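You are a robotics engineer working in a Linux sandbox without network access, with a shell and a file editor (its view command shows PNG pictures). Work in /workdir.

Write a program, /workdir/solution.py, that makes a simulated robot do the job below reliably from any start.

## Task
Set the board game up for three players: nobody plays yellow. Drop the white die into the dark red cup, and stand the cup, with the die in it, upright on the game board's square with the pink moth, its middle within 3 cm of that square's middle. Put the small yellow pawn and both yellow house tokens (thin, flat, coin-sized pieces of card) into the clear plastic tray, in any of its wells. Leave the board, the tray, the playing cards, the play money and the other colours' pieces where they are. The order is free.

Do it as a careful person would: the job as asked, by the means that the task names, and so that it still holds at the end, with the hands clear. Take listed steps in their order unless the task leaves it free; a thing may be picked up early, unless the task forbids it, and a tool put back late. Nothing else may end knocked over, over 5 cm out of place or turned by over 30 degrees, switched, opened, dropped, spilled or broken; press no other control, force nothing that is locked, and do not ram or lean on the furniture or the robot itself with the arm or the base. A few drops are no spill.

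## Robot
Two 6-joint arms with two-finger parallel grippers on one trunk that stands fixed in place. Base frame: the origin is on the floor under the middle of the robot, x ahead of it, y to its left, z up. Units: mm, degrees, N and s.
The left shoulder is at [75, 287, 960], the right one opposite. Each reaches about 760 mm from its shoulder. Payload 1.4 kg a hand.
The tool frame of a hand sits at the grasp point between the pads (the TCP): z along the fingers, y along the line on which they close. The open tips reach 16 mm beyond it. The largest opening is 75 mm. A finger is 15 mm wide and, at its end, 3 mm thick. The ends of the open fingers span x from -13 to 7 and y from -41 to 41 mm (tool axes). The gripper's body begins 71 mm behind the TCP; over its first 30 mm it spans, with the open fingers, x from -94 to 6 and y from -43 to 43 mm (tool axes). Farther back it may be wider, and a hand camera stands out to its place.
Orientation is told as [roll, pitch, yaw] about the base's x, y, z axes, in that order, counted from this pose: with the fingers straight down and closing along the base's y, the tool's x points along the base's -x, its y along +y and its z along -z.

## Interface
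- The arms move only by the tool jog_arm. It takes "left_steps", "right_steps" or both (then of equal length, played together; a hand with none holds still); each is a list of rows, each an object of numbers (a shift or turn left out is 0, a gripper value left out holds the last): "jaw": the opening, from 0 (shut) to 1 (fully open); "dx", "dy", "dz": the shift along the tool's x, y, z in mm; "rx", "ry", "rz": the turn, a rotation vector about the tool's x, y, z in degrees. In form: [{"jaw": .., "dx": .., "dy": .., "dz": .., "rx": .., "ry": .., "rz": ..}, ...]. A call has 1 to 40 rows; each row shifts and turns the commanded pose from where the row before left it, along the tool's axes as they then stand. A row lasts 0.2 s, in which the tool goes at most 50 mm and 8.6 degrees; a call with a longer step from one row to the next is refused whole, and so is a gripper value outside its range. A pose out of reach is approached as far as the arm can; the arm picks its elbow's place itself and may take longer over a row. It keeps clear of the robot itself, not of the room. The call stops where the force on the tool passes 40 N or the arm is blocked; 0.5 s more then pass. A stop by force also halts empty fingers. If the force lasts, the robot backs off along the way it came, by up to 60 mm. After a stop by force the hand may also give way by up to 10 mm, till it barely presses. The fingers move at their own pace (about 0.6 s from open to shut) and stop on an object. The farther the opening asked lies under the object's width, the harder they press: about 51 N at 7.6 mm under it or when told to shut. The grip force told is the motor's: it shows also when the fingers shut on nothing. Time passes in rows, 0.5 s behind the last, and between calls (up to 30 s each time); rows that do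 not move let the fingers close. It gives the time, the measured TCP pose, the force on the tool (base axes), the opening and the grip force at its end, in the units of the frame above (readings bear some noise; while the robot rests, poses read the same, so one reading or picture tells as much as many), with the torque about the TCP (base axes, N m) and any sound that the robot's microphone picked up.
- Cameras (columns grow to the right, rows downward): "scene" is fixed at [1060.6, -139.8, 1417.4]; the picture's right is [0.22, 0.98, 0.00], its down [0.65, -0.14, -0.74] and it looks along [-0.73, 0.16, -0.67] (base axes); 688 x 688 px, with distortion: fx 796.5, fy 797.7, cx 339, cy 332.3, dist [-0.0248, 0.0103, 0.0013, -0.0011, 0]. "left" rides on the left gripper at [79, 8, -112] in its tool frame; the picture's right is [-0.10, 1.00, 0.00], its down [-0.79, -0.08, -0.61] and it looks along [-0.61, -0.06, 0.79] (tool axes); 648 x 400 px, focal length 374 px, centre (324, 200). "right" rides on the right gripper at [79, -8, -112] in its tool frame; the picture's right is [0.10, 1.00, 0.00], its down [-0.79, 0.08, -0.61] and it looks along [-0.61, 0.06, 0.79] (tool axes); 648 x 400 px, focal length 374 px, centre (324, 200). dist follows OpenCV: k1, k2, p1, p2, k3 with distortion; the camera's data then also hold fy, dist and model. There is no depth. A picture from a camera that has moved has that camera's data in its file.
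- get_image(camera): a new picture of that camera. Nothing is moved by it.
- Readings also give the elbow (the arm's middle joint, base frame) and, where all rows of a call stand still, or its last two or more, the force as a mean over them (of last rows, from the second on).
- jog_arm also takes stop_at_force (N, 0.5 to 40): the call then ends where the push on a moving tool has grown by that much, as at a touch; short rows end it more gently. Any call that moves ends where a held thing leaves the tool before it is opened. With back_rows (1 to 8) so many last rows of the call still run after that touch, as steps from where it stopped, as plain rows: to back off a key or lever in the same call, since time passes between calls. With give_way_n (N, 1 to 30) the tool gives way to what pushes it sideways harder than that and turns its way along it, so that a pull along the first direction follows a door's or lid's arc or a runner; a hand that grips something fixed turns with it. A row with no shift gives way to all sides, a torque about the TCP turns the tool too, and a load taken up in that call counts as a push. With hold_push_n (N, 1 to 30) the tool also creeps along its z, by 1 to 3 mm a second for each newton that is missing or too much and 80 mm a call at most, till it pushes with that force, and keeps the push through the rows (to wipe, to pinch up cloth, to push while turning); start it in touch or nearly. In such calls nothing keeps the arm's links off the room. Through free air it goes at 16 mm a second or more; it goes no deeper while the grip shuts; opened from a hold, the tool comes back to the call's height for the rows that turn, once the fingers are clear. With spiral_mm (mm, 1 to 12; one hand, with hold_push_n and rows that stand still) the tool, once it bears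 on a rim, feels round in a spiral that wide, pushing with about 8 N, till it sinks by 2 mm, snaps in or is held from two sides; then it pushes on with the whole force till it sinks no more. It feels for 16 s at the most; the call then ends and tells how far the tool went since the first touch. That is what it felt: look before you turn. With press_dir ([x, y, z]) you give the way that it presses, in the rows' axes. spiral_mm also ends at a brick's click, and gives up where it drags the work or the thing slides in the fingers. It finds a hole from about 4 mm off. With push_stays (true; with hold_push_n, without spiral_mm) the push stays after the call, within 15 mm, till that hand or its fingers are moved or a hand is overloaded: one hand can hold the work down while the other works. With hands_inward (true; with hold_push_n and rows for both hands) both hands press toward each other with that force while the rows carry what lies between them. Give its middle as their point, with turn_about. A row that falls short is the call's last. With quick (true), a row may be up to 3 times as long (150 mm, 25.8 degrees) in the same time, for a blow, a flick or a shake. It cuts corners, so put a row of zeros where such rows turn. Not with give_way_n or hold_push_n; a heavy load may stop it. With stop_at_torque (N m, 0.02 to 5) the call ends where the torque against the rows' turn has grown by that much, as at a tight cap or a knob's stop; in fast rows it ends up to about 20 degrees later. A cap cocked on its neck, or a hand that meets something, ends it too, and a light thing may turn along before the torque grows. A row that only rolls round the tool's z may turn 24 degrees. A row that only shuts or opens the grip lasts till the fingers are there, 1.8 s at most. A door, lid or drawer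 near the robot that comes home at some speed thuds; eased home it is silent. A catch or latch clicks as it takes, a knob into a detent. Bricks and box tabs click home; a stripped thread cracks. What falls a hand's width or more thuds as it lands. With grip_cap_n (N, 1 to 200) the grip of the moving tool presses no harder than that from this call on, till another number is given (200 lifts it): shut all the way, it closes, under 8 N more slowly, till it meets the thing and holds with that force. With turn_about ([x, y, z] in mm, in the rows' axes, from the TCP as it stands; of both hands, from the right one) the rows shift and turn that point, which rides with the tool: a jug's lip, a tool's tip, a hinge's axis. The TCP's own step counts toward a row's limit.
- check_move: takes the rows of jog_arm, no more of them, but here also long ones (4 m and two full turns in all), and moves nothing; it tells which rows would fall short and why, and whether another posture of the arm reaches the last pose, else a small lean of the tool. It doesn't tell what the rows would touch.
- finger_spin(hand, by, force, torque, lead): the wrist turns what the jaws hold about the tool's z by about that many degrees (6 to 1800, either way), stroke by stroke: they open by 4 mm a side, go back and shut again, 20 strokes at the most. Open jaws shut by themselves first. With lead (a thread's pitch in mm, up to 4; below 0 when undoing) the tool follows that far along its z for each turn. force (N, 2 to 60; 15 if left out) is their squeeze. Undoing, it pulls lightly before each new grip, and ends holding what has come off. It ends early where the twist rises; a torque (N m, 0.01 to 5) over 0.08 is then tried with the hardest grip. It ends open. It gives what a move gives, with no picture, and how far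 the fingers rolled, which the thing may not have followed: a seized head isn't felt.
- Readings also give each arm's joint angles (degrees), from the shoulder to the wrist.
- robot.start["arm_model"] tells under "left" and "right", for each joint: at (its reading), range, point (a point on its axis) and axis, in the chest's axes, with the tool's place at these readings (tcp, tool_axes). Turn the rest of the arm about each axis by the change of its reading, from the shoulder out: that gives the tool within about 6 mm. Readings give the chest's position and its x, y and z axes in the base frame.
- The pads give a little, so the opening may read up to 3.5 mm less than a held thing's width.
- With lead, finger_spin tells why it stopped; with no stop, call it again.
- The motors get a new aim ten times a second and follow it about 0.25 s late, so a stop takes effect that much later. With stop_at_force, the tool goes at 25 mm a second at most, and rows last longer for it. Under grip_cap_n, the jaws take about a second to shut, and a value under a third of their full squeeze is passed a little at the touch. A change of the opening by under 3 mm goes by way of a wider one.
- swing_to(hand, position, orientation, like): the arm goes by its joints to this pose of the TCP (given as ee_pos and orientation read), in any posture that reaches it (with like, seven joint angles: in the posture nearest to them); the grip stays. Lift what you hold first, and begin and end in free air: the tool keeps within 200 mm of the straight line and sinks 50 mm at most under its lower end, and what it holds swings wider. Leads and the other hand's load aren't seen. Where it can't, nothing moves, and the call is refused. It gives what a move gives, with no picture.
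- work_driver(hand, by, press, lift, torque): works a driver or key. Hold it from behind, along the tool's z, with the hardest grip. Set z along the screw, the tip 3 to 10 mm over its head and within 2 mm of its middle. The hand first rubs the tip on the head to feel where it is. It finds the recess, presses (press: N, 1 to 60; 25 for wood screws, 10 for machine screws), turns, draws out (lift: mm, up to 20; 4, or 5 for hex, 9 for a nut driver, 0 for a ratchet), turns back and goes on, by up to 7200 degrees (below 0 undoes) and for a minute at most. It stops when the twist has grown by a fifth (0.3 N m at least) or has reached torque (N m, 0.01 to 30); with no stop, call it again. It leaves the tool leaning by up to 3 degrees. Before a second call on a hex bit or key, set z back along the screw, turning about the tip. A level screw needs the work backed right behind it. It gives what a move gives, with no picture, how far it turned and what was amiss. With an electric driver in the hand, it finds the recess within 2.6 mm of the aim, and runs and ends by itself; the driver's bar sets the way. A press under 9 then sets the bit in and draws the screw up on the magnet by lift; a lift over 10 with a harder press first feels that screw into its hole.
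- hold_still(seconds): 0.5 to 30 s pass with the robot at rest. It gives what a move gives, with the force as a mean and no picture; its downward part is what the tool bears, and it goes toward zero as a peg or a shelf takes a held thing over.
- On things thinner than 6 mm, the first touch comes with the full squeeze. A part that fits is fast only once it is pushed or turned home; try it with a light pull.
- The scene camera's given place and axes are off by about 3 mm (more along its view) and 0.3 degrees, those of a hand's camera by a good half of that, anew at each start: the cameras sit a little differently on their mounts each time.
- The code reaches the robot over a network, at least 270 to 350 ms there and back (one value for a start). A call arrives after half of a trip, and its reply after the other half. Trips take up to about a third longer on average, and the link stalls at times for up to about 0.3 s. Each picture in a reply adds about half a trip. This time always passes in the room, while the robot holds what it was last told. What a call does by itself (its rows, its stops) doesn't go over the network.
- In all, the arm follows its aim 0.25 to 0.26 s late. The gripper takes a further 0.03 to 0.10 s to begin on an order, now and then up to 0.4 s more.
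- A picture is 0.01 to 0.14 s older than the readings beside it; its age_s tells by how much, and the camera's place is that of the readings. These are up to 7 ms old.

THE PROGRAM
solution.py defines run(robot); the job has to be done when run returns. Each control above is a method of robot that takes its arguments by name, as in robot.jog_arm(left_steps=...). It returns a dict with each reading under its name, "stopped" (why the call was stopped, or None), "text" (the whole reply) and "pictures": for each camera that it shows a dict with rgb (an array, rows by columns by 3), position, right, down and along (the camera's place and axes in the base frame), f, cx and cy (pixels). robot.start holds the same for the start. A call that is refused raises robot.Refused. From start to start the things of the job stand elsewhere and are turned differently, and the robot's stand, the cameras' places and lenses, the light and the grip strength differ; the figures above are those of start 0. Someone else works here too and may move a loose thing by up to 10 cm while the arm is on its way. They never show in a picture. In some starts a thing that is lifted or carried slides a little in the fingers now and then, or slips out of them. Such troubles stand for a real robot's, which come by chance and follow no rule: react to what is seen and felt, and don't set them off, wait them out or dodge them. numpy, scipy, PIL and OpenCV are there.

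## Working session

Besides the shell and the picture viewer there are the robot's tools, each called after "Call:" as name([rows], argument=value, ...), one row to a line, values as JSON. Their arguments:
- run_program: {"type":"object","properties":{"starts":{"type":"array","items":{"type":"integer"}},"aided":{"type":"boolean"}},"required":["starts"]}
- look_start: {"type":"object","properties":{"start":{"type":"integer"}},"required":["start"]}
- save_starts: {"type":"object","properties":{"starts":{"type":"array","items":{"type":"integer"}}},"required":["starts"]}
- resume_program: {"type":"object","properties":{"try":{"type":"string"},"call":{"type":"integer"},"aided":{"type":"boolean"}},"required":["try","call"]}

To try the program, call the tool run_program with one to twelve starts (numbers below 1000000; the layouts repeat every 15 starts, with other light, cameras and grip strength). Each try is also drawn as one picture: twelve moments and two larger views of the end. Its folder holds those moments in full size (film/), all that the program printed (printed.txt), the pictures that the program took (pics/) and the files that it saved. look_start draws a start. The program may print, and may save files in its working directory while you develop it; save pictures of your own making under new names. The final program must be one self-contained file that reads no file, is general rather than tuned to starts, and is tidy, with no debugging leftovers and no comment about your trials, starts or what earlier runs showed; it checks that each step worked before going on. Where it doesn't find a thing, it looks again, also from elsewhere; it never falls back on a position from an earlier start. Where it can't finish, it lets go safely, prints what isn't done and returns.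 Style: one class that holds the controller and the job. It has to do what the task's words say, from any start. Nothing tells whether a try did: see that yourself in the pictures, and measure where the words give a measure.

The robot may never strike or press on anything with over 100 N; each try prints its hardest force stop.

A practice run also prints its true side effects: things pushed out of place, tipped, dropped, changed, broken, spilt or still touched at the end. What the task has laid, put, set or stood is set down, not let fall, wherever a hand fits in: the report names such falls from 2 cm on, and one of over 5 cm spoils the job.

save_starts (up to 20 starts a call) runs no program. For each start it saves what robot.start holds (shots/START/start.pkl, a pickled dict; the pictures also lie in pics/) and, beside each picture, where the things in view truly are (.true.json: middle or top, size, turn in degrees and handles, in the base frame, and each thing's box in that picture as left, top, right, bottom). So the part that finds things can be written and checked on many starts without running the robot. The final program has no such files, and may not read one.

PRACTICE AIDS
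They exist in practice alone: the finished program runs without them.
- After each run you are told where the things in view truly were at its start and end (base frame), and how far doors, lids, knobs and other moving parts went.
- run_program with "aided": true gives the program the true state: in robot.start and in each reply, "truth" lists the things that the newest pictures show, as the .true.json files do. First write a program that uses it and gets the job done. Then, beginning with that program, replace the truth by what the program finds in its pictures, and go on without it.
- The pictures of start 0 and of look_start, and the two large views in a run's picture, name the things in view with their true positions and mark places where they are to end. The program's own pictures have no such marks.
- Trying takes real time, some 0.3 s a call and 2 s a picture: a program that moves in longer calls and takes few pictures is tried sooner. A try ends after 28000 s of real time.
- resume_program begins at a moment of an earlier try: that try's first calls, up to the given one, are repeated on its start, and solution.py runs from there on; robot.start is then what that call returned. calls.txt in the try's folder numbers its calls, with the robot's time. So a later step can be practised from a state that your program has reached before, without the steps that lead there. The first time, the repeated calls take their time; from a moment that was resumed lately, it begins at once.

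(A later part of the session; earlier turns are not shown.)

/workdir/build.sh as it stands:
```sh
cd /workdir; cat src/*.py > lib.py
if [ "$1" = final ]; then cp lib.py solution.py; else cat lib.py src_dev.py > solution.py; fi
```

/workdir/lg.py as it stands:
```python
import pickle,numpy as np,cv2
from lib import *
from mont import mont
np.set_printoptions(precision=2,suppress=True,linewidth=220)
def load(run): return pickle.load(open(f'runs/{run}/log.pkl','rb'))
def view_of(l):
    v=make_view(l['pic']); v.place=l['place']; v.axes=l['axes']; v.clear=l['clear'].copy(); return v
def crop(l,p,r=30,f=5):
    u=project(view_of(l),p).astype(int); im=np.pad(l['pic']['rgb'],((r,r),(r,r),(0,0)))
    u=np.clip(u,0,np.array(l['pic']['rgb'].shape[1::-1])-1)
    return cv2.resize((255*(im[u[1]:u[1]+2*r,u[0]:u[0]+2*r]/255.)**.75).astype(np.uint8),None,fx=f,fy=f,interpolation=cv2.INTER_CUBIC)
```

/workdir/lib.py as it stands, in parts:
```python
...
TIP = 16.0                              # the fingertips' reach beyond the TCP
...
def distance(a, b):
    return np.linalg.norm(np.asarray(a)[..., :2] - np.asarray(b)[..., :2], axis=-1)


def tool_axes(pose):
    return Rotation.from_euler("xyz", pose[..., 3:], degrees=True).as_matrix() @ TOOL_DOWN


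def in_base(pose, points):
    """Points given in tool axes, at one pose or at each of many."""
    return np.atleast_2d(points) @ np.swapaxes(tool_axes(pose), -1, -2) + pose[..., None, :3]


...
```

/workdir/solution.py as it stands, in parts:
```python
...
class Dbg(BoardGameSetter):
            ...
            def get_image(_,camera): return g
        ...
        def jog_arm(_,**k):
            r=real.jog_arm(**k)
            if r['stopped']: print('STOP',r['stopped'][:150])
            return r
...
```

```bash
cd /workdir && cat runs/046_start144/dev.txt | cut -c1-260; cat exp14.py; cat faults.json; cat a14.py
```

```text
[1 scene t=3.2] 
     cup[401. -86.] s0.94 e[ 1.5 -0.5] | moth[ 497. -167.] s0.59 e[1.9 1.7] | tray[574. 179.]175 s0.80 e[ 6.3 -1. ] | token[400. 330.] s0.79 e[ 5.6 -2.6] | token[406. 212.] s0.76 e[ 5.  -1.8] | pawn[379. 102.]90 s0.84 e[ 4.  -1.2] | die[377.  33.]40 s0.84 e[ 3
== pick die
[2 left t=12.2] [354.  14. 887.  -1.  -5.  40.]
     token[399. 201.] s0.72 e[ -1.9 -12.8] | pawn[373.  91.]89 s0.84 e[ -2.1 -11.6] | die[371.  22.]35 s0.87 e[ -2.3 -11.8]   unseen: ['cup', 'moth', 'tray', 'token'] 2.2s
[3 left t=18.3] [369.  16. 795.  -1.  -6.  35.]
     token[399. 202.] s0.86 e[ -2.1 -12.2] | pawn[373.  92.]90 s0.90 e[ -1.8 -11. ] | die[371.  23.]35 s0.89 e[ -1.8 -11.1]   unseen: ['cup', 'moth', 'tray', 'token'] 1.9s
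  lower left [368.6  21.1 756.5   0.   -6.   35. ] miss [ 0.4  0.   2.1 -0.1  0.2  0.1] lag [ 1.2 -4.3  7.2 -1.1  0.2  0.4] True
  touch [ 0.1 -0.1 -0.5 -0.   0.  -0. ] lag 11.7
  grip left 33.7 -> 12.5 slide [ 0.5 -2.2]
  carried die [392.2 -92.4 852.1   1.  -17.9 -30.1] w 12.5 12.5
[4 left t=36.6] [392. -92. 852.   1. -18. -30.]
     cup[ 398. -106.] s0.86 e[ -2.3 -20.1]   unseen: ['moth', 'tray', 'token', 'token', 'pawn'] 0.5s
  lower left [ 392.7 -103.3  806.8    0.   -18.   -30. ] miss [ 0.2 -1.1 -1.7 -0.2 -0.1 -0.2] lag [ 2.7 -1.7  6.3 -0.1 -0.7 -0.1] True
  grip left 12.5 -> 22.6 slide [-0.  -0.4]
[5 right t=58.3] [ 407. -114.  865.   -0.    8.  -30.]
  peek True
[6 scene t=62.5] 
     cup[ 396. -104.] s0.86 e[ -5.8 -16.2] | moth[ 491. -181.] s1.00 e[ -3.9 -12.4] | tray[569. 169.]175 s0.79 e[  0.9 -11.3] | token[392. 322.] s0.79 e[ -2.  -11.4] | token[398. 202.] s0.86 e[ -2.8 -12.3] | pawn[372.  91.]90 s0.90 e[ -2.8 -11.7]   unseen: [] 
== pick cup
[7 right t=72.0] [ 347. -105.  881.    0.  -18.   -1.]
     cup[398. -97.] s0.96 e[-4.2 -9.2]   unseen: ['moth', 'tray', 'token', 'token', 'pawn'] 2.3s
[8 right t=77.2] [395. -95. 856.   0. -19.  -0.]
     cup[402. -94.] s0.95 e[-0.3 -6.1] | pawn[571. -97.]192 s0.88 e[ 196.5 -200.1]   unseen: ['moth', 'tray', 'token', 'token', 'pawn'] 2.8s
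  lower right [397.5 -94.1 798.9   0.  -18.    0. ] miss [ 3.3  5.   2.5  0.4 -0.4  0.3] lag [ 3.   4.   5.4  0.9 -0.6 -0.1] True
  grip right 74.7 -> 74.2 slide [-0.5  0.5]
Setback: the cup is not in the fingers.
  grip right 74.2 -> 75.1 slide [ 0.2 -0.4]
[9 right t=94.4] [398. -91. 858.  -0. -17.   1.]
     cup[445. -70.] s0.91 e[42.5 17.3]   unseen: ['moth', 'tray', 'token', 'token', 'pawn', 'pawn'] 2.5s
[10 scene t=102.3] 
     moth[ 493. -176.] s1.00 e[-1.6 -6.6] | tray[570. 172.]175 s0.79 e[ 2.1 -7.8] | token[393. 325.] s0.79 e[-1.1 -8.3] | token[400. 205.] s0.86 e[-1.3 -8.6] | pawn[374.  95.]90 s0.90 e[-1.2 -8.1]   unseen: ['pawn', 'cup'] 5.3s
[11 right t=112.6] [450. -80. 867.   1.   8. -75.]
[12 right t=124.2] [440. -60. 865.  -0.   8. 120.]
[13 right t=135.9] [484. -29. 879.  29.   8. -30.]
  peek False
[14 right t=139.6] [326.   9. 918.  -1.  -0.  -0.]
     token[399. 207.] s0.93 e[-1.9 -6.8] | cup[366.  20.] s1.00 e[38.8  7.8]   unseen: ['moth', 'tray', 'token', 'pawn', 'pawn'] 2.8s
[15 left t=149.1] [323. 191. 926.   2.   1.   1.]
     token[394. 327.] s0.82 e[-0.1 -6.2] | token[400. 208.] s0.83 e[-0.9 -6.1] | pawn[373.  97.]90 s0.86 e[-1.7 -6. ]   unseen: ['moth', 'tray', 'pawn', 'cup'] 2.8s
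[16 right t=158.5] [ 321. -169.  926.   -1.    1.   -0.]
     moth[ 490. -177.] s0.51 e[-5.  -8.5] | cup[ 363. -134.] s1.00 e[42.  28.7]   unseen: ['tray', 'token', 'token', 'pawn', 'pawn'] 1.9s
[17 left t=166.9] [326. 370. 926.   0.   0.   1.]
     token[393. 339.] s0.84 e[-0.6  5.8] | token[400. 219.] s0.81 e[-1.2  5.4]   unseen: ['moth', 'tray', 'pawn', 'pawn', 'cup'] 2.3s
[18 right t=175.8] [ 320. -330.  924.   -0.    1.   -1.]
     cup[ 362. -294.] s1.00 e[42. 28.]   unseen: ['moth', 'tray', 'pawn', 'pawn', 'token', 'token'] 2.3s
[19 left t=184.5] [326. 496. 928.  -0.  -1.   0.]
     token[393. 339.] s0.83 e[-0.9  6.3]   unseen: ['moth', 'tray', 'pawn', 'pawn', 'token', 'cup'] 2.2s
[20 left t=191.7] [392.  21. 922.   6. -16.  -1.]
     moth[ 490. -177.] s0.42 e[-4.8 -7.7]   unseen: ['tray', 'pawn', 'pawn', 'token', 'token', 'cup'] 1.9s
[21 left t=196.3] [395. 186. 924.  -1. -17.   0.]
        unseen: ['moth', 'tray', 'pawn', 'pawn', 'token', 'token', 'cup'] 1.7s
[22 right t=205.5] [ 390. -173.  924.   -0.  -17.   -0.]
     cup[ 494. -134.] s1.00 e[97.3 32.5]   unseen: ['moth', 'tray', 'pawn', 'pawn', 'token', 'token'] 2.5s
[23 left t=215.5] [395. 368. 926.   2. -16.  -1.]
        unseen: ['moth', 'tray', 'pawn', 'pawn', 'token', 'token', 'cup'] 1.9s
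[24 right t=225.1] [ 388. -331.  924.    0.  -17.   -1.]
     moth[ 490. -177.] s0.52 e[-5.2 -8.2] | cup[ 498. -311.] s1.00 e[102.2  12.1]   unseen: ['tray', 'pawn', 'pawn', 'token', 'token'] 2.4s
[25 left t=235.1] [395. 495. 926.   1. -17.  -0.]
        unseen: ['moth', 'tray', 'pawn', 'pawn', 'token', 'token', 'cup'] 1.8s
[26 right t=245.7] [ 492. -323.  864.   -0.    7. -105.]
[27 right t=256.9] [ 498. -300.  866.   -0.    8.   90.]
[28 right t=267.5] [ 550. -296.  878.   29.    8.  -60.]
  peek False
Setback: the die does not show in the cup.
[29 scene t=271.8] 
     moth[ 490. -177.] s0.52 e[-4.9 -7.8] | tray[569. 174.]175 s0.79 e[ 1.4 -6.2] | pawn[373.  97.]90 s0.86 e[-2.5 -6.2] | token[393. 327.] s0.80 e[-1.  -5.6] | token[399. 208.] s0.76 e[-1.6 -6. ]   unseen: ['pawn', 'cup'] 6.5s
[30 right t=283.1] [ 493. -323.  864.   -0.    7. -105.]
[31 right t=294.1] [ 498. -300.  866.   -0.    8.   90.]
[32 right t=304.7] [ 550. -296.  878.   29.    8.  -59.]
  peek False
[33 right t=309.3] [322. -33. 924.  -2.  -0.  -0.]
     pawn[373.  97.]89 s0.87 e[-2.1 -5.7] | cup[366.  -1.] s1.00 e[42.8 27. ]   unseen: ['moth', 'tray', 'pawn', 'token', 'token'] 2.8s
[34 left t=318.6] [324. 153. 924.   4.   1.   0.]
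     pawn[373.  98.]90 s0.86 e[-1.8 -5.5] | token[394. 327.] s0.83 e[-0.4 -5.5] | token[400. 208.] s0.83 e[-1.3 -5.5]   unseen: ['moth', 'tray', 'pawn', 'cup'] 2.6s
[35 right t=327.8] [ 321. -211.  925.   -1.    1.   -1.]
     moth[ 490. -177.] s0.48 e[-4.8 -7.8] | cup[ 361. -178.] s1.00 e[40.8 26.6]   unseen: ['tray', 'pawn', 'pawn', 'token', 'token'] 2.5s
[36 left t=336.8] [325. 329. 925.   1.   1.   1.]
     token[394. 336.] s0.85 e[0.2 3.3] | token[400. 217.] s0.80 e[-0.6  2.7]   unseen: ['moth', 'tray', 'pawn', 'pawn', 'cup'] 2.5s
[37 right t=345.9] [ 320. -369.  924.    0.    0.   -0.]
     cup[ 363. -333.] s1.00 e[43.5 27.6]   unseen: ['moth', 'tray', 'pawn', 'pawn', 'token', 'token'] 2.6s
[38 left t=355.1] [326. 456. 927.  -0.  -0.   0.]
     token[394. 338.] s0.84 e[-0.5  4.7]   unseen: ['moth', 'tray', 'pawn', 'pawn', 'token', 'cup'] 2.3s
[39 right t=365.0] [392. -31. 926.  -0. -17.   0.]
     moth[ 491. -176.] s0.55 e[-4.4 -7.5] | cup[498.  11.] s0.99 e[96.9 38.2]   unseen: ['tray', 'pawn', 'pawn', 'token', 'token'] 2.3s
[40 left t=374.8] [393. 156. 924.   5. -15.  -1.]
        unseen: ['moth', 'tray', 'pawn', 'pawn', 'token', 'token', 'cup'] 1.8s
[41 right t=384.2] [ 390. -212.  924.   -0.  -17.   -0.]
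     cup[ 493. -172.] s0.99 e[96.1 34.9]   unseen: ['moth', 'tray', 'pawn', 'pawn', 'token', 'token'] 2.3s
[42 left t=394.0] [395. 331. 924.   3. -16.  -1.]
        unseen: ['moth', 'tray', 'pawn', 'pawn', 'token', 'token', 'cup'] 1.9s
[43 right t=403.4] [ 389. -369.  925.    0.  -17.   -0.]
     moth[ 491. -176.] s0.54 e[-4.3 -7.5] | cup[ 498. -325.] s0.99 e[99.9 35.1]   unseen: ['tray', 'pawn', 'pawn', 'token', 'token'] 2.0s
[44 left t=412.9] [394. 454. 926.   1. -16.  -0.]
        unseen: ['moth', 'tray', 'pawn', 'pawn', 'token', 'token', 'cup'] 2.2s
[45 right t=426.2] [ 499. -314.  865.   -1.    8.   90.]
[46 right t=437.4] [ 495. -336.  866.    0.    8. -105.]
[47 right t=441.3] [ 549. -307.  878.   29.    9.  -60.]
  peek False
Setback: the die does not show in the cup.
[48 scene t=445.6] 
     moth[ 491. -176.] s0.54 e[-4.2 -7.2] | tray[569. 174.]175 s0.80 e[ 1.4 -5.9] | pawn[373.  97.]90 s0.86 e[-2.3 -5.7] | token[393. 328.] s0.80 e[-1.4 -5. ] | token[399. 209.] s0.76 e[-1.6 -5.4]   unseen: ['pawn', 'cup'] 6.6s
== pick cup
[49 right t=455.7] [ 447. -325.  881.    0.  -17.   -0.]
     moth[ 491. -176.] s0.54 e[-4.  -6.8] | cup[ 522. -336.] s0.97 e[ 66.5 -15.6]   unseen: ['tray', 'pawn', 'pawn', 'token', 'token'] 3.5s
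[50 right t=462.5] [ 520. -334.  857.    0.  -19.   -0.]
     cup[ 572. -316.] s0.93 e[43.4 11.5]   unseen: ['moth', 'tray', 'pawn', 'pawn', 'token', 'token'] 3.4s
[51 right t=469.1] [ 517. -317.  874.    0.  -23.    0.]
     cup[ 585. -335.] s0.98 e[ 57.2 -23.3]   unseen: ['moth', 'tray', 'pawn', 'pawn', 'token', 'token'] 3.4s
[52 right t=475.8] [ 584. -334.  857.   -0.  -25.    0.]
     cup[ 608. -333.] s0.98 e[12.4 -6.1] | token[ 693. -522.] s0.47 e[ 291.5 -736.1] | token[ 646. -526.] s0.43 e[ 244.9 -739.5]   unseen: ['moth', 'tray', 'pawn', 'pawn', 'token', 'token'] 3.3s
[53 right t=482.4] [ 541. -332.  871.    0.  -31.    0.]
     token[ 645. -525.] s0.46 e[ 243.8 -739.4]   unseen: ['moth', 'tray', 'pawn', 'pawn', 'token', 'token', 'cup', 'token'] 3.6s
[54 right t=489.2] [ 607. -334.  856.   -0.  -32.    0.]
        unseen: ['moth', 'tray', 'pawn', 'pawn', 'token', 'token', 'cup', 'token', 'token'] 3.2s
[55 right t=495.9] [ 538. -332.  869.   -0.  -31.    0.]
     token[ 645. -525.] s0.45 e[ 243.5 -739.3]   unseen: ['moth', 'tray', 'pawn', 'pawn', 'token', 'token', 'cup', 'token'] 3.2s
[56 right t=502.2] [ 606. -334.  857.   -0.  -32.    0.]
        unseen: ['moth', 'tray', 'pawn', 'pawn', 'token', 'token', 'cup', 'token', 'token'] 2.7s
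Setback: the cup does not show from close by.
[57 scene t=511.1] 
     moth[ 491. -176.] s0.54 e[-3.8 -6.9] | tray[569. 174.]175 s0.79 e[ 1.5 -6. ] | pawn[372.  97.]90 s0.86 e[-2.6 -6. ] | token[393. 328.] s0.79 e[-1.4 -5. ] | token[399. 209.] s0.76 e[-1.6 -5.4]   unseen: ['pawn', 'cup', 'token', 'token'] 5.9s
== pick cup
[58 right t=520.9] [ 556. -305.  880.    1.  -24.  -30.]
     cup[ 594. -324.] s0.98 e[ 25.1 -17.8]   unseen: ['moth', 'tray', 'pawn', 'pawn', 'token', 'token', 'token', 'token'] 4.0s
[59 right t=527.8] [ 592. -320.  855.    0.  -24.  -30.]
     token[ 641. -522.] s0.41 e[ 240.2 -735.8] | cup[ 615. -324.] s0.98 e[10.7 -3.2]   unseen: ['moth', 'tray', 'pawn', 'pawn', 'token', 'token', 'token'] 4.0s
[60 right t=535.4] [ 564. -278.  867.   -1.  -31.  -44.]
        unseen: ['moth', 'tray', 'pawn', 'pawn', 'token', 'token', 'token', 'token', 'cup'] 2.9s
[61 right t=541.4] [ 616. -324.  857.    1.  -32.  -45.]
        unseen: ['moth', 'tray', 'pawn', 'pawn', 'token', 'token', 'token', 'token', 'cup'] 3.0s
[62 right t=547.8] [ 564. -277.  869.   -1.  -31.  -44.]
        unseen: ['moth', 'tray', 'pawn', 'pawn', 'token', 'token', 'token', 'token', 'cup'] 3.1s
[63 right t=554.1] [ 616. -323.  859.    1.  -32.  -45.]
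        unseen: ['moth', 'tray', 'pawn', 'pawn', 'token', 'token', 'token', 'token', 'cup'] 3.3s
[64 right t=560.7] [ 567. -276.  868.   -1.  -31.  -44.]
        unseen: ['moth', 'tray', 'pawn', 'pawn', 'token', 'token', 'token', 'token', 'cup'] 2.9s
[65 right t=566.7] [ 615. -323.  856.    0.  -33.  -46.]
        unseen: ['moth', 'tray', 'pawn', 'pawn', 'token', 'token', 'token', 'token', 'cup'] 3.2s
Setback: the cup does not show from close by.
[66 scene t=575.5] 
     moth[ 491. -175.] s0.54 e[-4.1 -6.5] | tray[569. 174.]175 s0.80 e[ 1.3 -6.1] | pawn[372.  97.]90 s0.86 e[-3. -6.] | token[393. 328.] s0.80 e[-1.4 -5. ] | token[399. 209.] s0.76 e[-1.6 -5.4]   unseen: ['pawn', 'token', 'token', 'cup'] 6.2s
== pick token
[67 left t=585.1] [375. 328. 885.   1.   1.   0.]
     token[393. 329.] s0.99 e[-1.2 -3.6] | token[399. 210.] s0.94 e[-1.6 -4.4]   unseen: ['moth', 'tray', 'pawn', 'pawn', 'token', 'token', 'cup'] 2.7s
[68 left t=592.1] [395. 331. 789.   1.  -1.   0.]
     token[392. 330.] s1.30 e[-1.6 -2.8] | token[400. 210.] s1.20 e[-1.5 -3.8]   unseen: ['moth', 'tray', 'pawn', 'pawn', 'token', 'token', 'cup'] 2.5s
  lower left [390.4 330.2 756.    0.    0.    0. ] miss [-0.4 -0.4  2.5 -0.1  0.4  0.1] lag [-0.9 -1.6 15.1 -0.2  0.7  0.2] True
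  touch [-0.   0.2 -0.4 -0.   0.1 -0. ] lag 19.7
  seat [-0.26, 0.06, 0.19] roll 0.3 pitch 0 yaw 0 F [3.2, -0.3, 10.3]
  grip left 38.7 -> 19.4 slide [0.3 0.5]
  carried token [518.5 159.  797.5   2.9 -18.2  -0.9] w 19.4 19.4
[69 scene t=620.7] 
     tray[569. 175.]176 s0.75 e[ 1.5 -5.1]   unseen: ['moth', 'pawn', 'pawn', 'token', 'token', 'token', 'cup'] 1.6s
  lower left [519.  153.7 767.1   0.  -20.    0. ] miss [ 5.3 -1.9  2.7 -0.5 -1.2  0.2] lag [17.1 -5.2 15.4 -0.9 -3.9  0.6] True
Setback: a move ended early: left hand out of reach, approached as far as the arm can.
[70 scene t=637.0] 
     moth[ 491. -175.] s0.54 e[-3.6 -5.9] | pawn[371.  98.]90 s0.86 e[-3.6 -5.5] | token[399. 210.] s1.20 e[-1.8 -4. ] | tray[555. 181.]175 s0.79 e[ 0.9 -5.9] | token[521. 163.] s0.68 e[-1.1 -3.7]   unseen: ['pawn', 'token', 'token', 'cup'] 5.1s
== pick token
[71 left t=645.6] [381. 214. 884.   2.   1.   1.]
     pawn[372.  98.]90 s0.91 e[-2.5 -5.2] | token[399. 210.] s0.97 e[-1.8 -4.5]   unseen: ['moth', 'pawn', 'token', 'token', 'cup', 'tray', 'token'] 1.7s
[72 left t=651.6] [400. 207. 790.   0.  -1.  -0.]
     pawn[373.  98.]91 s0.94 e[-1.9 -5.1] | token[399. 209.] s1.27 e[-1.8 -4.5]   unseen: ['moth', 'pawn', 'token', 'token', 'cup', 'tray', 'token'] 1.8s
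  lower left [397.2 209.5 756.    0.    0.    0. ] miss [-0.6  0.9  2.3 -0.1  0.2  0.2] lag [ 0.4  0.   5.7  0.2 -0.3 -0. ] True
  touch [ 0.1 -0.  -0.5  0.   0.   0. ] lag 10.2
  seat [-0.26, 0.04, -0.01] roll 0.3 pitch 0 yaw 0 F [1.4, -0.3, 4.6]
  grip left 38.5 -> 19.4 slide [0.5 0.4]
  carried token [502.  126.3 798.9   1.6 -18.3  -0.7] w 19.4 19.4
[73 scene t=674.0] 
     tray[556. 181.]175 s0.76 e[ 1.8 -6. ]   unseen: ['moth', 'pawn', 'pawn', 'token', 'token', 'cup', 'token'] 1.4s
  lower left [502.  122.5 767.1   0.  -20.    0. ] miss [ 5.7 -2.   2.8 -0.5 -1.3  0.3] lag [17.4 -5.2 15.3 -0.9 -3.9  0.6] True
Setback: a move ended early: left hand out of reach, approached as far as the arm can.
[74 scene t=689.9] 
     moth[ 492. -175.] s0.54 e[-3.3 -5.7] | pawn[373.  98.]91 s0.94 e[-2.2 -5.2] | tray[537. 187.]173 s0.81 e[-2.5 -5.6] | token[506. 129.] s0.76 e[-0.8 -4.3] | token[507. 169.] s0.69 e[-1.4 -4.8]   unseen: ['pawn', 'token', 'token', 'cup'] 4.5s
== pick token
Setback: no hand can take the token to its place.
[75 scene t=689.9] 
     moth[ 492. -175.] s0.54 e[-3.2 -5.6] | pawn[373.  98.]91 s0.94 e[-2.4 -5.3] | tray[537. 187.]173 s0.81 e[-2.5 -5.6] | token[506. 129.] s0.76 e[-0.8 -4.3] | token[507. 169.] s0.69 e[-1.2 -4.8]   unseen: ['pawn', 'token', 'cup'] 4.3s
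== pick pawn
[76 left t=702.9] [357. 105. 885.   4.   1.   2.]
     pawn[373.  97.]91 s0.89 e[-2.5 -5.6] | token[506. 128.] s0.73 e[-1.5 -4.8]   unseen: ['moth', 'pawn', 'token', 'cup', 'tray', 'token'] 1.6s
[77 left t=708.7] [373.  94. 794.  -0.  -1.   1.]
     pawn[372.  97.]90 s0.90 e[-2.7 -5.9]   unseen: ['moth', 'pawn', 'token', 'cup', 'tray', 'token', 'token'] 1.8s
  lower left [370.3  97.1 756.    0.    0.    0.5] miss [-0.3  0.   2.1 -0.2  0.  -0.2] lag [ 2.6 -1.9  7.6 -0.5 -0.8 -0.3] True
< truncated lines 185-405 >
...41.2 -656.2]   unseen: ['moth', 'tray', 'token', 'token', 'pawn', 'cup', 'token'] 2.5s
[183 right t=1621.1] [ 621. -368.  858.    0.  -32.    0.]
     token[ 700. -520.] s0.44 e[ 195.5 -656.2]   unseen: ['moth', 'tray', 'token', 'token', 'pawn', 'cup', 'token'] 2.8s
[184 right t=1627.3] [ 551. -366.  870.    0.  -31.   -0.]
     token[ 646. -521.] s0.40 e[ 142.2 -657.4]   unseen: ['moth', 'tray', 'token', 'token', 'pawn', 'cup', 'token'] 2.5s
[185 right t=1633.0] [ 621. -370.  859.   -0.  -32.    0.]
     token[ 699. -519.] s0.45 e[ 195.1 -655.5]   unseen: ['moth', 'tray', 'token', 'token', 'pawn', 'cup', 'token'] 2.7s
[186 right t=1639.0] [ 550. -364.  869.    0.  -31.   -0.]
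     token[ 646. -521.] s0.46 e[ 142.1 -656.9]   unseen: ['moth', 'tray', 'token', 'token', 'pawn', 'cup', 'token'] 3.2s
[187 right t=1645.5] [ 620. -368.  857.    0.  -32.    0.]
     token[ 699. -519.] s0.51 e[ 194.5 -654.6]   unseen: ['moth', 'tray', 'token', 'token', 'pawn', 'cup', 'token'] 2.5s
Setback: the cup does not show from close by.
[188 scene t=1654.2] 
     moth[ 492. -173.] s0.46 e[-2.7 -4.4] | tray[534. 189.]173 s0.81 e[-3.1 -4.8] | token[503. 131.] s0.73 e[-1.4 -4.8] | token[503. 172.] s0.72 e[-1.7 -4.2] | pawn[562. 164.]96 s0.80 e[-2.  -4.8]   unseen: ['cup', 'token', 'token'] 5.0s
== pick cup
[189 right t=1663.8] [ 562. -398.  878.    2.  -31.   30.]
        unseen: ['moth', 'tray', 'token', 'token', 'pawn', 'cup', 'token', 'token'] 2.1s
[190 right t=1669.0] [ 620. -367.  856.   -0.  -32.   30.]
        unseen: ['moth', 'tray', 'token', 'token', 'pawn', 'cup', 'token', 'token'] 2.1s
[191 right t=1674.5] [ 559. -400.  869.    1.  -31.   29.]
     token[ 700. -521.] s0.48 e[ 196.2 -656.9]   unseen: ['moth', 'tray', 'token', 'token', 'pawn', 'cup', 'token'] 2.2s
[192 right t=1679.8] [ 621. -369.  858.   -1.  -32.   30.]
        unseen: ['moth', 'tray', 'token', 'token', 'pawn', 'cup', 'token', 'token'] 2.0s
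[193 right t=1685.1] [ 560. -398.  868.    1.  -31.   29.]
     token[ 701. -522.] s0.45 e[ 196.8 -657.8] | token[ 701. -511.] s0.43 e[ 197.  -647.2]   unseen: ['moth', 'tray', 'token', 'token', 'pawn', 'cup', 'token'] 2.9s
[194 right t=1691.2] [ 621. -369.  857.   -1.  -33.   31.]
        unseen: ['moth', 'tray', 'token', 'token', 'pawn', 'cup', 'token', 'token', 'token'] 1.9s
[195 right t=1696.5] [ 560. -400.  869.    1.  -31.   29.]
     token[ 701. -522.] s0.48 e[ 197.  -658.2] | token[ 701. -512.] s0.42 e[ 197.2 -647.5]   unseen: ['moth', 'tray', 'token', 'token', 'pawn', 'cup', 'token'] 2.3s
[196 right t=1701.9] [ 621. -368.  858.   -1.  -32.   30.]
        unseen: ['moth', 'tray', 'token', 'token', 'pawn', 'cup', 'token', 'token', 'token'] 2.3s
Setback: the cup does not show from close by.
[197 scene t=1711.3] 
     moth[ 492. -173.] s0.46 e[-2.6 -4.2] | tray[534. 189.]173 s0.81 e[-3.2 -4.7] | token[503. 132.] s0.73 e[-1.2 -4.5] | token[503. 172.] s0.72 e[-1.8 -3.9] | pawn[562. 164.]96 s0.80 e[-2.1 -4.7]   unseen: ['cup', 'token', 'token', 'token'] 6.4s
== pick token
Setback: no hand can take the token to its place.
[198 scene t=1711.3] 
     moth[ 492. -173.] s0.46 e[-2.5 -4.2] | tray[534. 189.]173 s0.81 e[-3.3 -4.7] | token[503. 132.] s0.73 e[-1.1 -4.5] | token[503. 172.] s0.72 e[-1.8 -3.9] | pawn[562. 164.]96 s0.80 e[-2.1 -4.7]   unseen: ['cup', 'token', 'token'] 6.8s
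== pick token
Setback: no hand can take the token to its place.
[199 scene t=1711.3] 
     moth[ 492. -173.] s0.46 e[-2.5 -4.2] | tray[534. 189.]173 s0.81 e[-3.3 -4.7] | token[503. 132.] s0.73 e[-1.1 -4.4] | token[503. 172.] s0.72 e[-1.7 -3.9] | pawn[562. 164.]96 s0.80 e[-2.1 -4.7]   unseen: ['cup', 'token'] 6.1s
== pick token
Setback: no hand can take the token to its place.
[200 scene t=1711.3] 
     moth[ 493. -173.] s0.46 e[-2.5 -4.2] | tray[534. 189.]173 s0.81 e[-3.4 -4.7] | token[503. 132.] s0.73 e[-1.1 -4.4] | token[503. 172.] s0.72 e[-1.7 -3.9] | pawn[562. 164.]96 s0.80 e[-2.1 -4.7]   unseen: ['cup'] 4.7s
[201 right t=1743.8] [ 679. -354.  880.  -30.    6.   91.]
[202 right t=1755.9] [ 672. -395.  881.   29.   10. -104.]
  peek False
[203 right t=1757.7] [ 667. -394.  864.   28.    8. -105.]
[204 right t=1769.3] [ 677. -353.  881.  -30.    6.   91.]
  peek False
Setback: the die does not show in the cup.
[205 scene t=1777.0] 
     moth[ 493. -173.] s0.46 e[-2.5 -4.2] | tray[534. 189.]173 s0.81 e[-3.4 -4.7] | token[503. 132.] s0.73 e[-1.1 -4.4] | token[503. 172.] s0.72 e[-1.6 -3.9] | pawn[562. 164.]96 s0.80 e[-2.1 -4.7]   unseen: ['cup'] 5.9s
[206 right t=1789.5] [ 678. -354.  880.  -30.    6.   91.]
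[207 right t=1801.5] [ 673. -395.  883.   29.   10. -104.]
  peek False
[208 right t=1803.4] [ 666. -393.  861.   28.    8. -105.]
[209 right t=1814.9] [ 677. -355.  882.  -30.    6.   91.]
  peek False
Setback: the die does not show in the cup.
[210 scene t=1822.6] 
     moth[ 493. -173.] s0.46 e[-2.5 -4.2] | tray[534. 189.]173 s0.81 e[-3.5 -4.7] | token[503. 132.] s0.73 e[-1.1 -4.4] | token[503. 172.] s0.72 e[-1.7 -3.9] | pawn[562. 164.]96 s0.80 e[-2.1 -4.7]   unseen: ['cup'] 6.0s
[211 right t=1835.2] [ 678. -354.  882.  -30.    6.   91.]
[212 right t=1847.4] [ 673. -395.  883.   29.   10. -104.]
  peek False
[213 right t=1849.3] [ 666. -393.  861.   28.    8. -105.]
[214 right t=1860.9] [ 678. -353.  882.  -30.    6.   91.]
  peek False
Setback: the die does not show in the cup.
[215 scene t=1868.7] 
     moth[ 493. -173.] s0.46 e[-2.5 -4.2] | tray[534. 189.]173 s0.81 e[-3.5 -4.7] | token[503. 132.] s0.73 e[-1.2 -4.4] | token[503. 172.] s0.72 e[-1.7 -3.9] | pawn[562. 164.]96 s0.80 e[-2.1 -4.7]   unseen: ['cup'] 6.6s
== pick cup
[216 right t=1879.4] [ 574. -320.  880.    1.  -32.  -44.]
        unseen: ['moth', 'tray', 'token', 'token', 'pawn', 'cup'] 3.1s
[217 right t=1885.6] [ 621. -366.  856.    0.  -32.  -45.]
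     token[ 647. -522.] s0.43 e[ 143.1 -658.2]   unseen: ['moth', 'tray', 'token', 'token', 'pawn', 'cup'] 3.4s
[218 right t=1892.4] [ 570. -319.  868.   -1.  -31.  -44.]
        unseen: ['moth', 'tray', 'token', 'token', 'pawn', 'cup', 'token'] 3.1s
[219 right t=1898.7] [ 621. -367.  858.    0.  -33.  -45.]
     token[ 647. -523.] s0.42 e[ 142.9 -658.9]   unseen: ['moth', 'tray', 'token', 'token', 'pawn', 'cup'] 3.0s
[220 right t=1905.0] [ 571. -320.  869.   -1.  -31.  -44.]
        unseen: ['moth', 'tray', 'token', 'token', 'pawn', 'cup', 'token'] 3.2s
[221 right t=1911.3] [ 621. -366.  857.    1.  -33.  -46.]
     token[ 647. -523.] s0.44 e[ 142.9 -658.7]   unseen: ['moth', 'tray', 'token', 'token', 'pawn', 'cup'] 2.5s
[222 right t=1917.2] [ 572. -319.  869.   -1.  -31.  -44.]
        unseen: ['moth', 'tray', 'token', 'token', 'pawn', 'cup', 'token'] 2.9s
[223 right t=1923.3] [ 623. -366.  859.    1.  -33.  -45.]
     token[ 647. -523.] s0.46 e[ 142.7 -658.6]   unseen: ['moth', 'tray', 'token', 'token', 'pawn', 'cup'] 2.9s
Setback: the cup does not show from close by.
[224 scene t=1931.8] 
     moth[ 493. -173.] s0.46 e[-2.4 -4.2] | tray[533. 189.]173 s0.81 e[-3.5 -4.7] | token[503. 132.] s0.73 e[-1.1 -4.4] | token[503. 172.] s0.72 e[-1.8 -3.8] | pawn[562. 164.]96 s0.80 e[-2.1 -4.7]   unseen: ['cup', 'token'] 5.7s
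== pick cup
[225 right t=1941.4] [ 553. -350.  879.    1.  -31.  -14.]
     token[ 647. -521.] s0.42 e[ 142.7 -656.6]   unseen: ['moth', 'tray', 'token', 'token', 'pawn', 'cup'] 3.4s
[226 right t=1948.0] [ 621. -363.  857.    1.  -32.  -15.]
     token[ 647. -521.] s0.50 e[ 142.9 -656.7] | token[ 697. -521.] s0.45 e[ 193.  -657.1]   unseen: ['moth', 'tray', 'token', 'token', 'pawn', 'cup'] 2.4s
[227 right t=1953.8] [ 554. -349.  869.    0.  -31.  -15.]
     token[ 647. -520.] s0.42 e[ 143.  -655.8]   unseen: ['moth', 'tray', 'token', 'token', 'pawn', 'cup', 'token'] 2.7s
[228 right t=1959.6] [ 621. -364.  857.    0.  -32.  -15.]
     token[ 647. -520.] s0.54 e[ 143. -656.]   unseen: ['moth', 'tray', 'token', 'token', 'pawn', 'cup', 'token'] 2.6s
[229 right t=1965.6] [ 552. -349.  869.    0.  -31.  -15.]
     token[ 648. -520.] s0.38 e[ 143.6 -656.2]   unseen: ['moth', 'tray', 'token', 'token', 'pawn', 'cup', 'token'] 3.0s
[230 right t=1971.8] [ 621. -365.  857.    0.  -32.  -15.]
     token[ 647. -520.] s0.53 e[ 143.3 -656.3] | token[ 698. -520.] s0.45 e[ 193.9 -656.5]   unseen: ['moth', 'tray', 'token', 'token', 'pawn', 'cup'] 3.2s
[231 right t=1978.5] [ 552. -349.  869.   -0.  -31.  -15.]
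     token[ 647. -520.] s0.42 e[ 143.5 -655.9]   unseen: ['moth', 'tray', 'token', 'token', 'pawn', 'cup', 'token'] 3.5s
[232 right t=1985.1] [ 620. -364.  858.    0.  -33.  -15.]
     token[ 647. -520.] s0.50 e[ 143.5 -656.1] | token[ 698. -520.] s0.47 e[ 193.9 -655.9]   unseen: ['moth', 'tray', 'token', 'token', 'pawn', 'cup'] 2.5s
Setback: the cup does not show from close by.
[233 scene t=1993.2] 
     moth[ 492. -173.] s0.46 e[-2.5 -4.1] | tray[533. 189.]173 s0.81 e[-3.6 -4.7] | token[503. 132.] s0.73 e[-1.1 -4.4] | token[503. 172.] s0.72 e[-1.8 -3.9] | pawn[562. 164.]96 s0.80 e[-2.1 -4.7]   unseen: ['cup', 'token', 'token'] 5.2s
== pick cup
[234 right t=2003.1] [ 564. -399.  880.    1.  -31.   31.]
        unseen: ['moth', 'tray', 'token', 'token', 'pawn', 'cup', 'token', 'token'] 2.8s
[235 right t=2009.2] [ 621. -367.  857.   -0.  -32.   30.]
        unseen: ['moth', 'tray', 'token', 'token', 'pawn', 'cup', 'token', 'token'] 1.9s
[236 right t=2014.5] [ 560. -399.  870.    1.  -31.   29.]
     token[ 699. -521.] s0.48 e[ 195.2 -657.3]   unseen: ['moth', 'tray', 'token', 'token', 'pawn', 'cup', 'token'] 2.8s
[237 right t=2020.4] [ 622. -367.  858.   -0.  -32.   31.]
        unseen: ['moth', 'tray', 'token', 'token', 'pawn', 'cup', 'token', 'token'] 2.5s
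[238 right t=2026.2] [ 561. -399.  870.    1.  -31.   29.]
     token[ 700. -522.] s0.48 e[ 195.7 -657.7] | token[ 700. -511.] s0.43 e[ 195.6 -647. ]   unseen: ['moth', 'tray', 'token', 'token', 'pawn', 'cup', 'token'] 2.5s
[239 right t=2031.9] [ 621. -367.  858.   -0.  -32.   30.]
        unseen: ['moth', 'tray', 'token', 'token', 'pawn', 'cup', 'token', 'token', 'token'] 2.1s
[240 right t=2037.4] [ 560. -400.  869.    1.  -31.   29.]
     token[ 700. -522.] s0.48 e[ 196.1 -658. ] | token[ 700. -511.] s0.42 e[ 195.8 -647.3]   unseen: ['moth', 'tray', 'token', 'token', 'pawn', 'cup', 'token'] 2.2s
[241 right t=2042.7] [ 621. -367.  859.   -0.  -32.   30.]
        unseen: ['moth', 'tray', 'token', 'token', 'pawn', 'cup', 'token', 'token', 'token'] 3.0s
Setback: the cup does not show from close by.
[242 scene t=2052.8] 
     moth[ 492. -173.] s0.46 e[-2.5 -4.2] | tray[533. 189.]173 s0.81 e[-3.6 -4.8] | token[503. 131.] s0.73 e[-1.3 -4.7] | token[503. 172.] s0.72 e[-1.8 -4.1] | pawn[562. 164.]96 s0.80 e[-2.1 -4.9]   unseen: ['cup', 'token', 'token', 'token'] 6.4s
== pick token
Setback: no hand can take the token to its place.
[243 scene t=2052.8] 
     moth[ 492. -173.] s0.46 e[-2.5 -4.2] | tray[533. 189.]173 s0.81 e[-3.6 -4.7] | token[503. 131.] s0.73 e[-1.4 -4.7] | token[503. 172.] s0.72 e[-1.8 -4.2] | pawn[562. 164.]96 s0.80 e[-2.1 -4.9]   unseen: ['cup', 'token', 'token'] 6.3s
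== pick token
Setback: no hand can take the token to its place.
[244 scene t=2052.8] 
     moth[ 492. -173.] s0.46 e[-2.5 -4.2] | tray[533. 189.]173 s0.81 e[-3.6 -4.7] | token[503. 131.] s0.73 e[-1.4 -4.7] | token[503. 172.] s0.72 e[-1.8 -4.2] | pawn[562. 164.]96 s0.80 e[-2.1 -4.9]   unseen: ['cup', 'token'] 6.7s
== pick token
Setback: no hand can take the token to its place.
[245 scene t=2052.8] 
     moth[ 492. -173.] s0.46 e[-2.5 -4.2] | tray[533. 189.]173 s0.81 e[-3.6 -4.7] | token[503. 131.] s0.73 e[-1.4 -4.8] | token[503. 172.] s0.72 e[-1.8 -4.2] | pawn[562. 164.]96 s0.80 e[-2.1 -4.9]   unseen: ['cup'] 4.6s
Not done: the die is not in the cup; the cup is not on the moth square.

# ======== fault injection: the scene camera is blind to some kinds
import os,json
_S=int(os.getcwd().split('start')[-1]); _F=json.load(open('/workdir/faults.json')).get(str(_S),{})
_finds=Dbg.finds
def finds(s,shot,kind,area):
    view,f=_finds(s,shot,kind,area)
    if shot.camera=='scene' and kind in _F.get('blind',[]): f=[]
    return view,f
Dbg.finds=finds
_ss=Dbg.should_show
Dbg.should_show=lambda s,shot,t: _ss(s,shot,t) and not (shot.camera=='scene' and t.kind in _F.get('blind',[]))
if _F.get('cup_first'):
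    _os=Dbg.open_steps
    Dbg.open_steps=lambda s: dict(sorted(_os(s).items(),key=lambda kv:'moth' not in kv[0]))
if _F.get('peeks'):
    _sd=shows_die_in_cup
    def shows_die_in_cup(v,n):
        print('The game view shows die:',_sd(v,n)); return False
    _pk=Dbg.peek_into_cup
    class Done(Exception): pass
    def pk(s):
        _pk(s); s.withdraw(); raise Done
    Dbg.peek_into_cup=pk
    _su=Dbg.set_up
    def su(s):
        with suppress(Done): _su(s)
    Dbg.set_up=su
if _F.get('aside'):
    _done=set(); _fetch=Dbg.fetch
    def fetch(s,kind,plan):
        def no(h,g): raise Setback('forced')
        if kind in _done: return _fetch(s,kind,plan)
        r=_fetch(s,kind,no); _done.add(kind); print('The game: set aside',kind,[s.place_of(t) for t in s.every(kind)]); return r
    Dbg.fetch=fetch
if _F.get('steep'):
    _best=Dbg.best
    import inspect
    def best(s,hands,poses,costs,*a):
        if inspect.stack()[1].function=='plan_in_tray': costs=np.array(costs)-100*(np.array(poses)[:,4]<-40)
        return _best(s,hands,poses,costs,*a)
    Dbg.best=best
{"4":{"cup_first":1,"peeks":1},"19":{"cup_first":1,"peeks":1},"7":{"aside":1},"34":{"aside":1},"2":{"aside":1},"49":{"steep":1},"8":{"steep":1}}
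import sys,glob,pickle,re,numpy as np
np.set_printoptions(precision=1,suppress=True,linewidth=200)
for R in sys.argv[1:]:
  for d in sorted(glob.glob(f'runs/{R}_*')):
    try: ev,slots,_=pickle.load(open(d+'/ev.pkl','rb')); txt=open(d+'/dev.txt').read()
    except Exception: continue
    m=re.search(r'== pick cup.*?(  lower (\w+) \[([^\]]*)\] miss \[([^\]]*)\])',txt,re.S)
    if not m: continue
    n=int(re.findall(r'^\[(\d+) ',txt[:m.start(1)],re.M)[-1]); pose=np.array(m.group(3).split(),float); miss=np.array(m.group(4).split(),float)
    x=np.zeros(0);P=np.zeros((0,0));cur=0;rec=None
    for e in ev:
        if e[0]=='add':
            k=len(e[1]); x=np.r_[x,e[3]]; P=np.pad(P,(0,k)); P[e[1],e[1]]=e[2]**2
        elif e[0]=='uns': P[e[1],e[1]]+=e[2]**2
        elif e[0]=='look':
            if e[2]>n: break
            cur=e[2]
            if e[1]!='scene':
                p=slots[e[1]][-6:]; x[p]=0;P[p]=0;P[:,p]=0;P[p,p]=np.square([.2]*3+[1]*3)
        else:
            H=np.pad(e[1],((0,0),(0,len(x)-e[1].shape[1]))); S=H@P@H.T+e[3]**2*np.eye(len(H)); K=P@H.T@np.linalg.inv(S); r=e[2]-H@x
            x=x+K@r; P=P-K@S@K.T
            if cur==n and len(H)==2 and rec is None: rec=(H,e[2],r)
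    H,z,r=rec; c,s=np.cos(np.radians(pose[5])),np.sin(np.radians(pose[5])); T=np.array([[c,-s],[s,c]])
    post=(z-np.pad(H,((0,0),(0,len(x)-H.shape[1])))@x)@T
    print(d[5:],'pre',r@T,'post',post,'miss',miss[:2]@T,'off',(post[1]-(miss[:2]@T)[1]).round(1))
```

```bash
cd /workdir && ls runs/046_start144 | head; grep -n "" runs/046_start144/calls.txt | awk -F'[ :]+' '1' | sed -n 1,5p | cut -c1-300; grep -nE " 6(1[0-9]|2[0-9]|3[0-7])\.[0-9]" runs/046_start144/calls.txt | cut -c1-300 | head -30
```

```text
calls.txt
dev.txt
ev.pkl
film
film.png
log.pkl
pics
printed.txt
solution.py
1:1 1.4 s swing_to
2:2 3.2 s swing_to
3:3 3.5 s get_image
4:4 12.2 s jog_arm
5:5 12.5 s get_image
259:259 613.1 s jog_arm
260:260 615.4 s jog_arm
261:261 617.5 s jog_arm
262:262 620.7 s jog_arm
263:263 621.0 s get_image
264:264 624.3 s jog_arm
265:265 626.2 s jog_arm
266:266 627.4 s jog_arm
267:267 628.9 s jog_arm
268:268 630.6 s jog_arm
269:269 632.8 s jog_arm
270:270 635.9 s jog_arm
271:271 637.0 s swing_to
272:272 637.3 s get_image
```

```bash
cd /workdir && cat a10.py | head -30; cat a13.py | head -30; grep -h -B2 -A3 "tray\[" runs/046_start144/dev.txt | grep -E "^  lower|^  grip|Setback" | cut -c1-200 | head -20; cat runs/042_start144/printed.txt
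```

```text
import re,glob,sys
rows=[]
for d in sorted(sum((glob.glob(f'runs/{r}_*') for r in sys.argv[1:]),[]),key=lambda d:(int(d.split('start')[1])%15,d)):
    try: T=open(d+'/dev.txt').read()
    except: continue
    out=[]
    for part in T.split('== pick ')[1:]:
        kind=part.split()[0]; g=re.search(r'grip (\w+) [\d.]+ -> ([\d.]+) slide',part)
        if not g: continue
        slip=re.search(r'stopped in row (\d+).*left the tool',part); miss='not in the fingers' in part
        seat=re.search(r'seat (\[.*?\]) roll (\S+) pitch (\S+) yaw (\S+)',part)
        c=re.search(r'carried.* w (\S+) (\S+)',part)
        tag=f"{kind[0].upper()}{g[1][0]}{g[2]}"+(f"(p{seat[3]}y{seat[4]})" if seat else '')+(f">{c[2]}" if c and c[2]!=g[2] else '')+(f" SLIP{slip[1]}" if slip else ' MISS' if miss else '')
        out.append(tag)
    s=int(d.split('start')[1]); print(s%15,d[5:8],s,' | '.join(out))
from lg import *
import pickle,sys
from scipy.optimize import least_squares
np.set_printoptions(precision=1,suppress=True,linewidth=200)
def fit(run,ns=None):
  L=pickle.load(open(f'runs/{run}/log.pkl','rb'))
  ev,slots,model=pickle.load(open(f'runs/{run}/ev.pkl','rb'))
  P={e[2]:e for e in ev if e[0]=='look'}
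  T0=L[0]['truth']['things'] if isinstance(L[0]['truth'],dict) else L[0]['truth']
  mx=[t['top'][0] for t in T0 if 'moth square' in t['name']][0]
  for n in ns or P:
    l=L[n-1]
    if l['cam']=='scene': continue
    v=make_view(l['pic']); v.clear=l['clear']; v.stripe_x=mx+84.5; pose=P[n][3]
    T=l['truth']['things'] if isinstance(l['truth'],dict) else l['truth']
    obs=[]
    for name,f,z in (('yellow house token',find_tokens,741),('yellow pawn',find_pawns,745.5),('die',find_dice,753)):
        tt=[np.array(t['centre']) for t in T if t['name']==name and t['centre'][2]<748]
        for d in f(v,around(pose,220)):
            if tt:
                t=min(tt,key=lambda t:distance(t,d.xy))
                if distance(t,d.xy)<50: obs.append((at_height(d.xy,z),t[:2],z+(t[2]-740 if name.endswith('token') else 0),[0,1]))
    for kind,x in (('stripe',mx+84.5),('edge',mx-167)):
        b=find_border(v,kind)
        if b is not None:
            for p in b: obs.append((at_height(p,740),np.array([x,0]),740,[0]))
    def res(e):
        w=moved(v,pose[:3],e); out=[]
        for p,t,z,idx in obs:
            ray=w.axes@((p-v.place)@v.axes); q=w.place+ray*(z-w.place[2])/ray[2]; out+=list((q[:2]-t)[idx])
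Setback: the die does not show in the cup.
Setback: the die does not show in the cup.
Setback: the cup does not show from close by.
Setback: the cup does not show from close by.
  lower left [519.  153.7 767.1   0.  -20.    0. ] miss [ 5.3 -1.9  2.7 -0.5 -1.2  0.2] lag [17.1 -5.2 15.4 -0.9 -3.9  0.6] True
Setback: a move ended early: left hand out of reach, approached as far as the arm can.
  lower left [502.  122.5 767.1   0.  -20.    0. ] miss [ 5.7 -2.   2.8 -0.5 -1.3  0.3] lag [17.4 -5.2 15.3 -0.9 -3.9  0.6] True
Setback: a move ended early: left hand out of reach, approached as far as the arm can.
Setback: no hand can take the token to its place.
  lower left [547.7 159.9 768.1   0.  -30.    0. ] miss [ 6.4 -2.   5.7 -0.3 -1.7  0.3] lag [13.  -5.4 19.4 -0.9 -3.3  0.6] True
Setback: a move ended early: left hand out of reach, approached as far as the arm can.
Setback: no pawn is in sight.
Setback: the die does not show in the cup.
Setback: the die does not show in the cup.
Setback: the die does not show in the cup.
Setback: the cup does not show from close by.
Setback: the cup does not show from close by.
Setback: the cup does not show from close by.
Setback: no hand can take the token to its place.
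Setback: no hand can take the token to its place.
The game is set up for three players.
```

```bash
cd /workdir && cat > exp15.py <<'EOF'

def run(robot):
    np.set_printoptions(precision=1,suppress=True,linewidth=200)
    def tell(r):
        g=robot.get_image(camera='left'); T=g['truth']; T=T['things'] if isinstance(T,dict) else T
        p=np.r_[g['left_ee_pos'],g['left_orientation']]
        tip=in_base(p,[(-2,0,TIP)])[0]
        tok=min((t for t in T if t['name']=='yellow house token'),key=lambda t:distance(t['centre'],p))
        tray=[t.get('centre',t.get('top')) for t in T if 'tray' in t['name']]
        print(p,'F',g['left_wrist_force'],'tok-tip',np.array(tok['centre'])-tip,'tok',tok['centre'],tray)
    tell(None)
    for i in range(12):
        a=tool_axes(np.r_[0,0,0,0,-20.,0]).T@[0,0,-4.]
        robot.jog_arm(left_steps=[dict(dx=a[0],dy=a[1],dz=a[2]),{}]); tell(None)
EOF
cp solution.py old/solution_dev_046.py; sh build.sh final; cp solution.py old/solution_clean_pre047.py; cat lib.py exp15.py > solution.py
```

```text
(no output)
```

Call:
resume_program(try="046_start144", call=263, aided=true)

```text
start 144: the program crashed; ended at 616 s after 1 calls; force stops 0; side effects: yellow token is still touched; picture: runs/047_start144/film.png
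truly, at the start (base frame, mm): die middle [373.0, 34.0, 746.0], turned 127.0 degrees; dice cup middle [400.0, -86.0, 778.0], turned 66.0 degrees; pink moth square top [495.0, -169.0, 741.0], turned -90.0 degrees; yellow pawn middle [375.0, 103.0, 745.0], turned -90.0 degrees; clear game tray middle [568.0, 180.0, 753.0], turned 175.0 degrees; yellow house token middle [394.0, 333.0, 740.0], turned 99.0 degrees; yellow house token middle [401.0, 214.0, 740.0], turned 69.0 degrees; yellow-backed silver whale card middle [403.0, -197.0, 746.0]; yellow-backed golden moth card middle [400.0, -197.0, 744.0]; yellow-backed white egret card middle [403.0, -197.0, 745.0]; yellow-backed night moth card middle [399.0, -197.0, 743.0]; yellow-backed red crane card middle [402.0, -198.0, 745.0]; yellow-backed sand crab card middle [397.0, -199.0, 742.0]; yellow-backed purple crab card middle [393.0, -199.0, 740.0]; yellow-backed turtle card middle [395.0, -201.0, 741.0]; yellow-backed speckled hen card middle [401.0, -200.0, 744.0]
truly, at the end (base frame, mm): dice cup middle [402.0, -92.0, 778.0], turned 62.0 degrees; pink moth square top [495.0, -169.0, 741.0], turned -90.0 degrees; clear game tray middle [568.0, 180.0, 753.0], turned 175.0 degrees; yellow house token middle [528.0, 170.0, 776.0], turned 104.0 degrees; yellow house token middle [401.0, 214.0, 740.0], turned 69.0 degrees; blue-backed golden carp card middle [404.0, -302.0, 746.0]; blue-backed squid card middle [400.0, -307.0, 741.0]; blue-backed pink moth card middle [399.0, -297.0, 740.0]; blue-backed golden pheasant card middle [407.0, -303.0, 745.0]; blue-backed yellow fish card middle [403.0, -309.0, 742.0]; blue-backed red beetle card middle [405.0, -307.0, 743.0]; blue-backed blue whale card middle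 [402.0, -293.0, 741.0]; blue-backed green carp card middle [407.0, -298.0, 745.0]; blue-backed brown snail card middle [407.0, -306.0, 744.0]; blue-backed green snail card middle [405.0, -292.0, 742.0]; blue-backed grey heron card middle [407.0, -294.0, 744.0]
Traceback (most recent call last):
  File "solution.py", line 1427, in run
    tell(None)
    ~~~~^^^^^^
  File "solution.py", line 1422, in tell
    p=np.r_[g['left_ee_pos'],g['left_orientation']]
            ~^^^^^^^^^^^^^^^
KeyError: 'left_ee_pos'
```

```bash
cd /workdir && cat > exp15.py <<'EOF'

def run(robot):
    np.set_printoptions(precision=1,suppress=True,linewidth=200)
    def tell(r):
        g=robot.get_image(camera='left'); T=g['truth']; T=T['things'] if isinstance(T,dict) else T
        p=np.r_[r['left_ee_pos'],r['left_orientation']]
        tip=in_base(p,[(-2,0,TIP)])[0]
        tok=min((t for t in T if t['name']=='yellow house token'),key=lambda t:distance(t['centre'],p))
        tray=[t.get('centre',t.get('top')) for t in T if 'tray' in t['name']]
        print(p,'F',r['left_wrist_force'],'tok-tip',np.array(tok['centre'])-tip,'tok',tok['centre'],tray)
    tell(robot.hold_still(seconds=0.5))
    for i in range(11):
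        a=tool_axes(np.r_[0,0,0,0,-20.,0]).T@[0,0,-4.]
        tell(robot.jog_arm(left_steps=[dict(dx=a[0],dy=a[1],dz=a[2]),{}]))
EOF
cat lib.py exp15.py > solution.py
```

```text
(no output)
```

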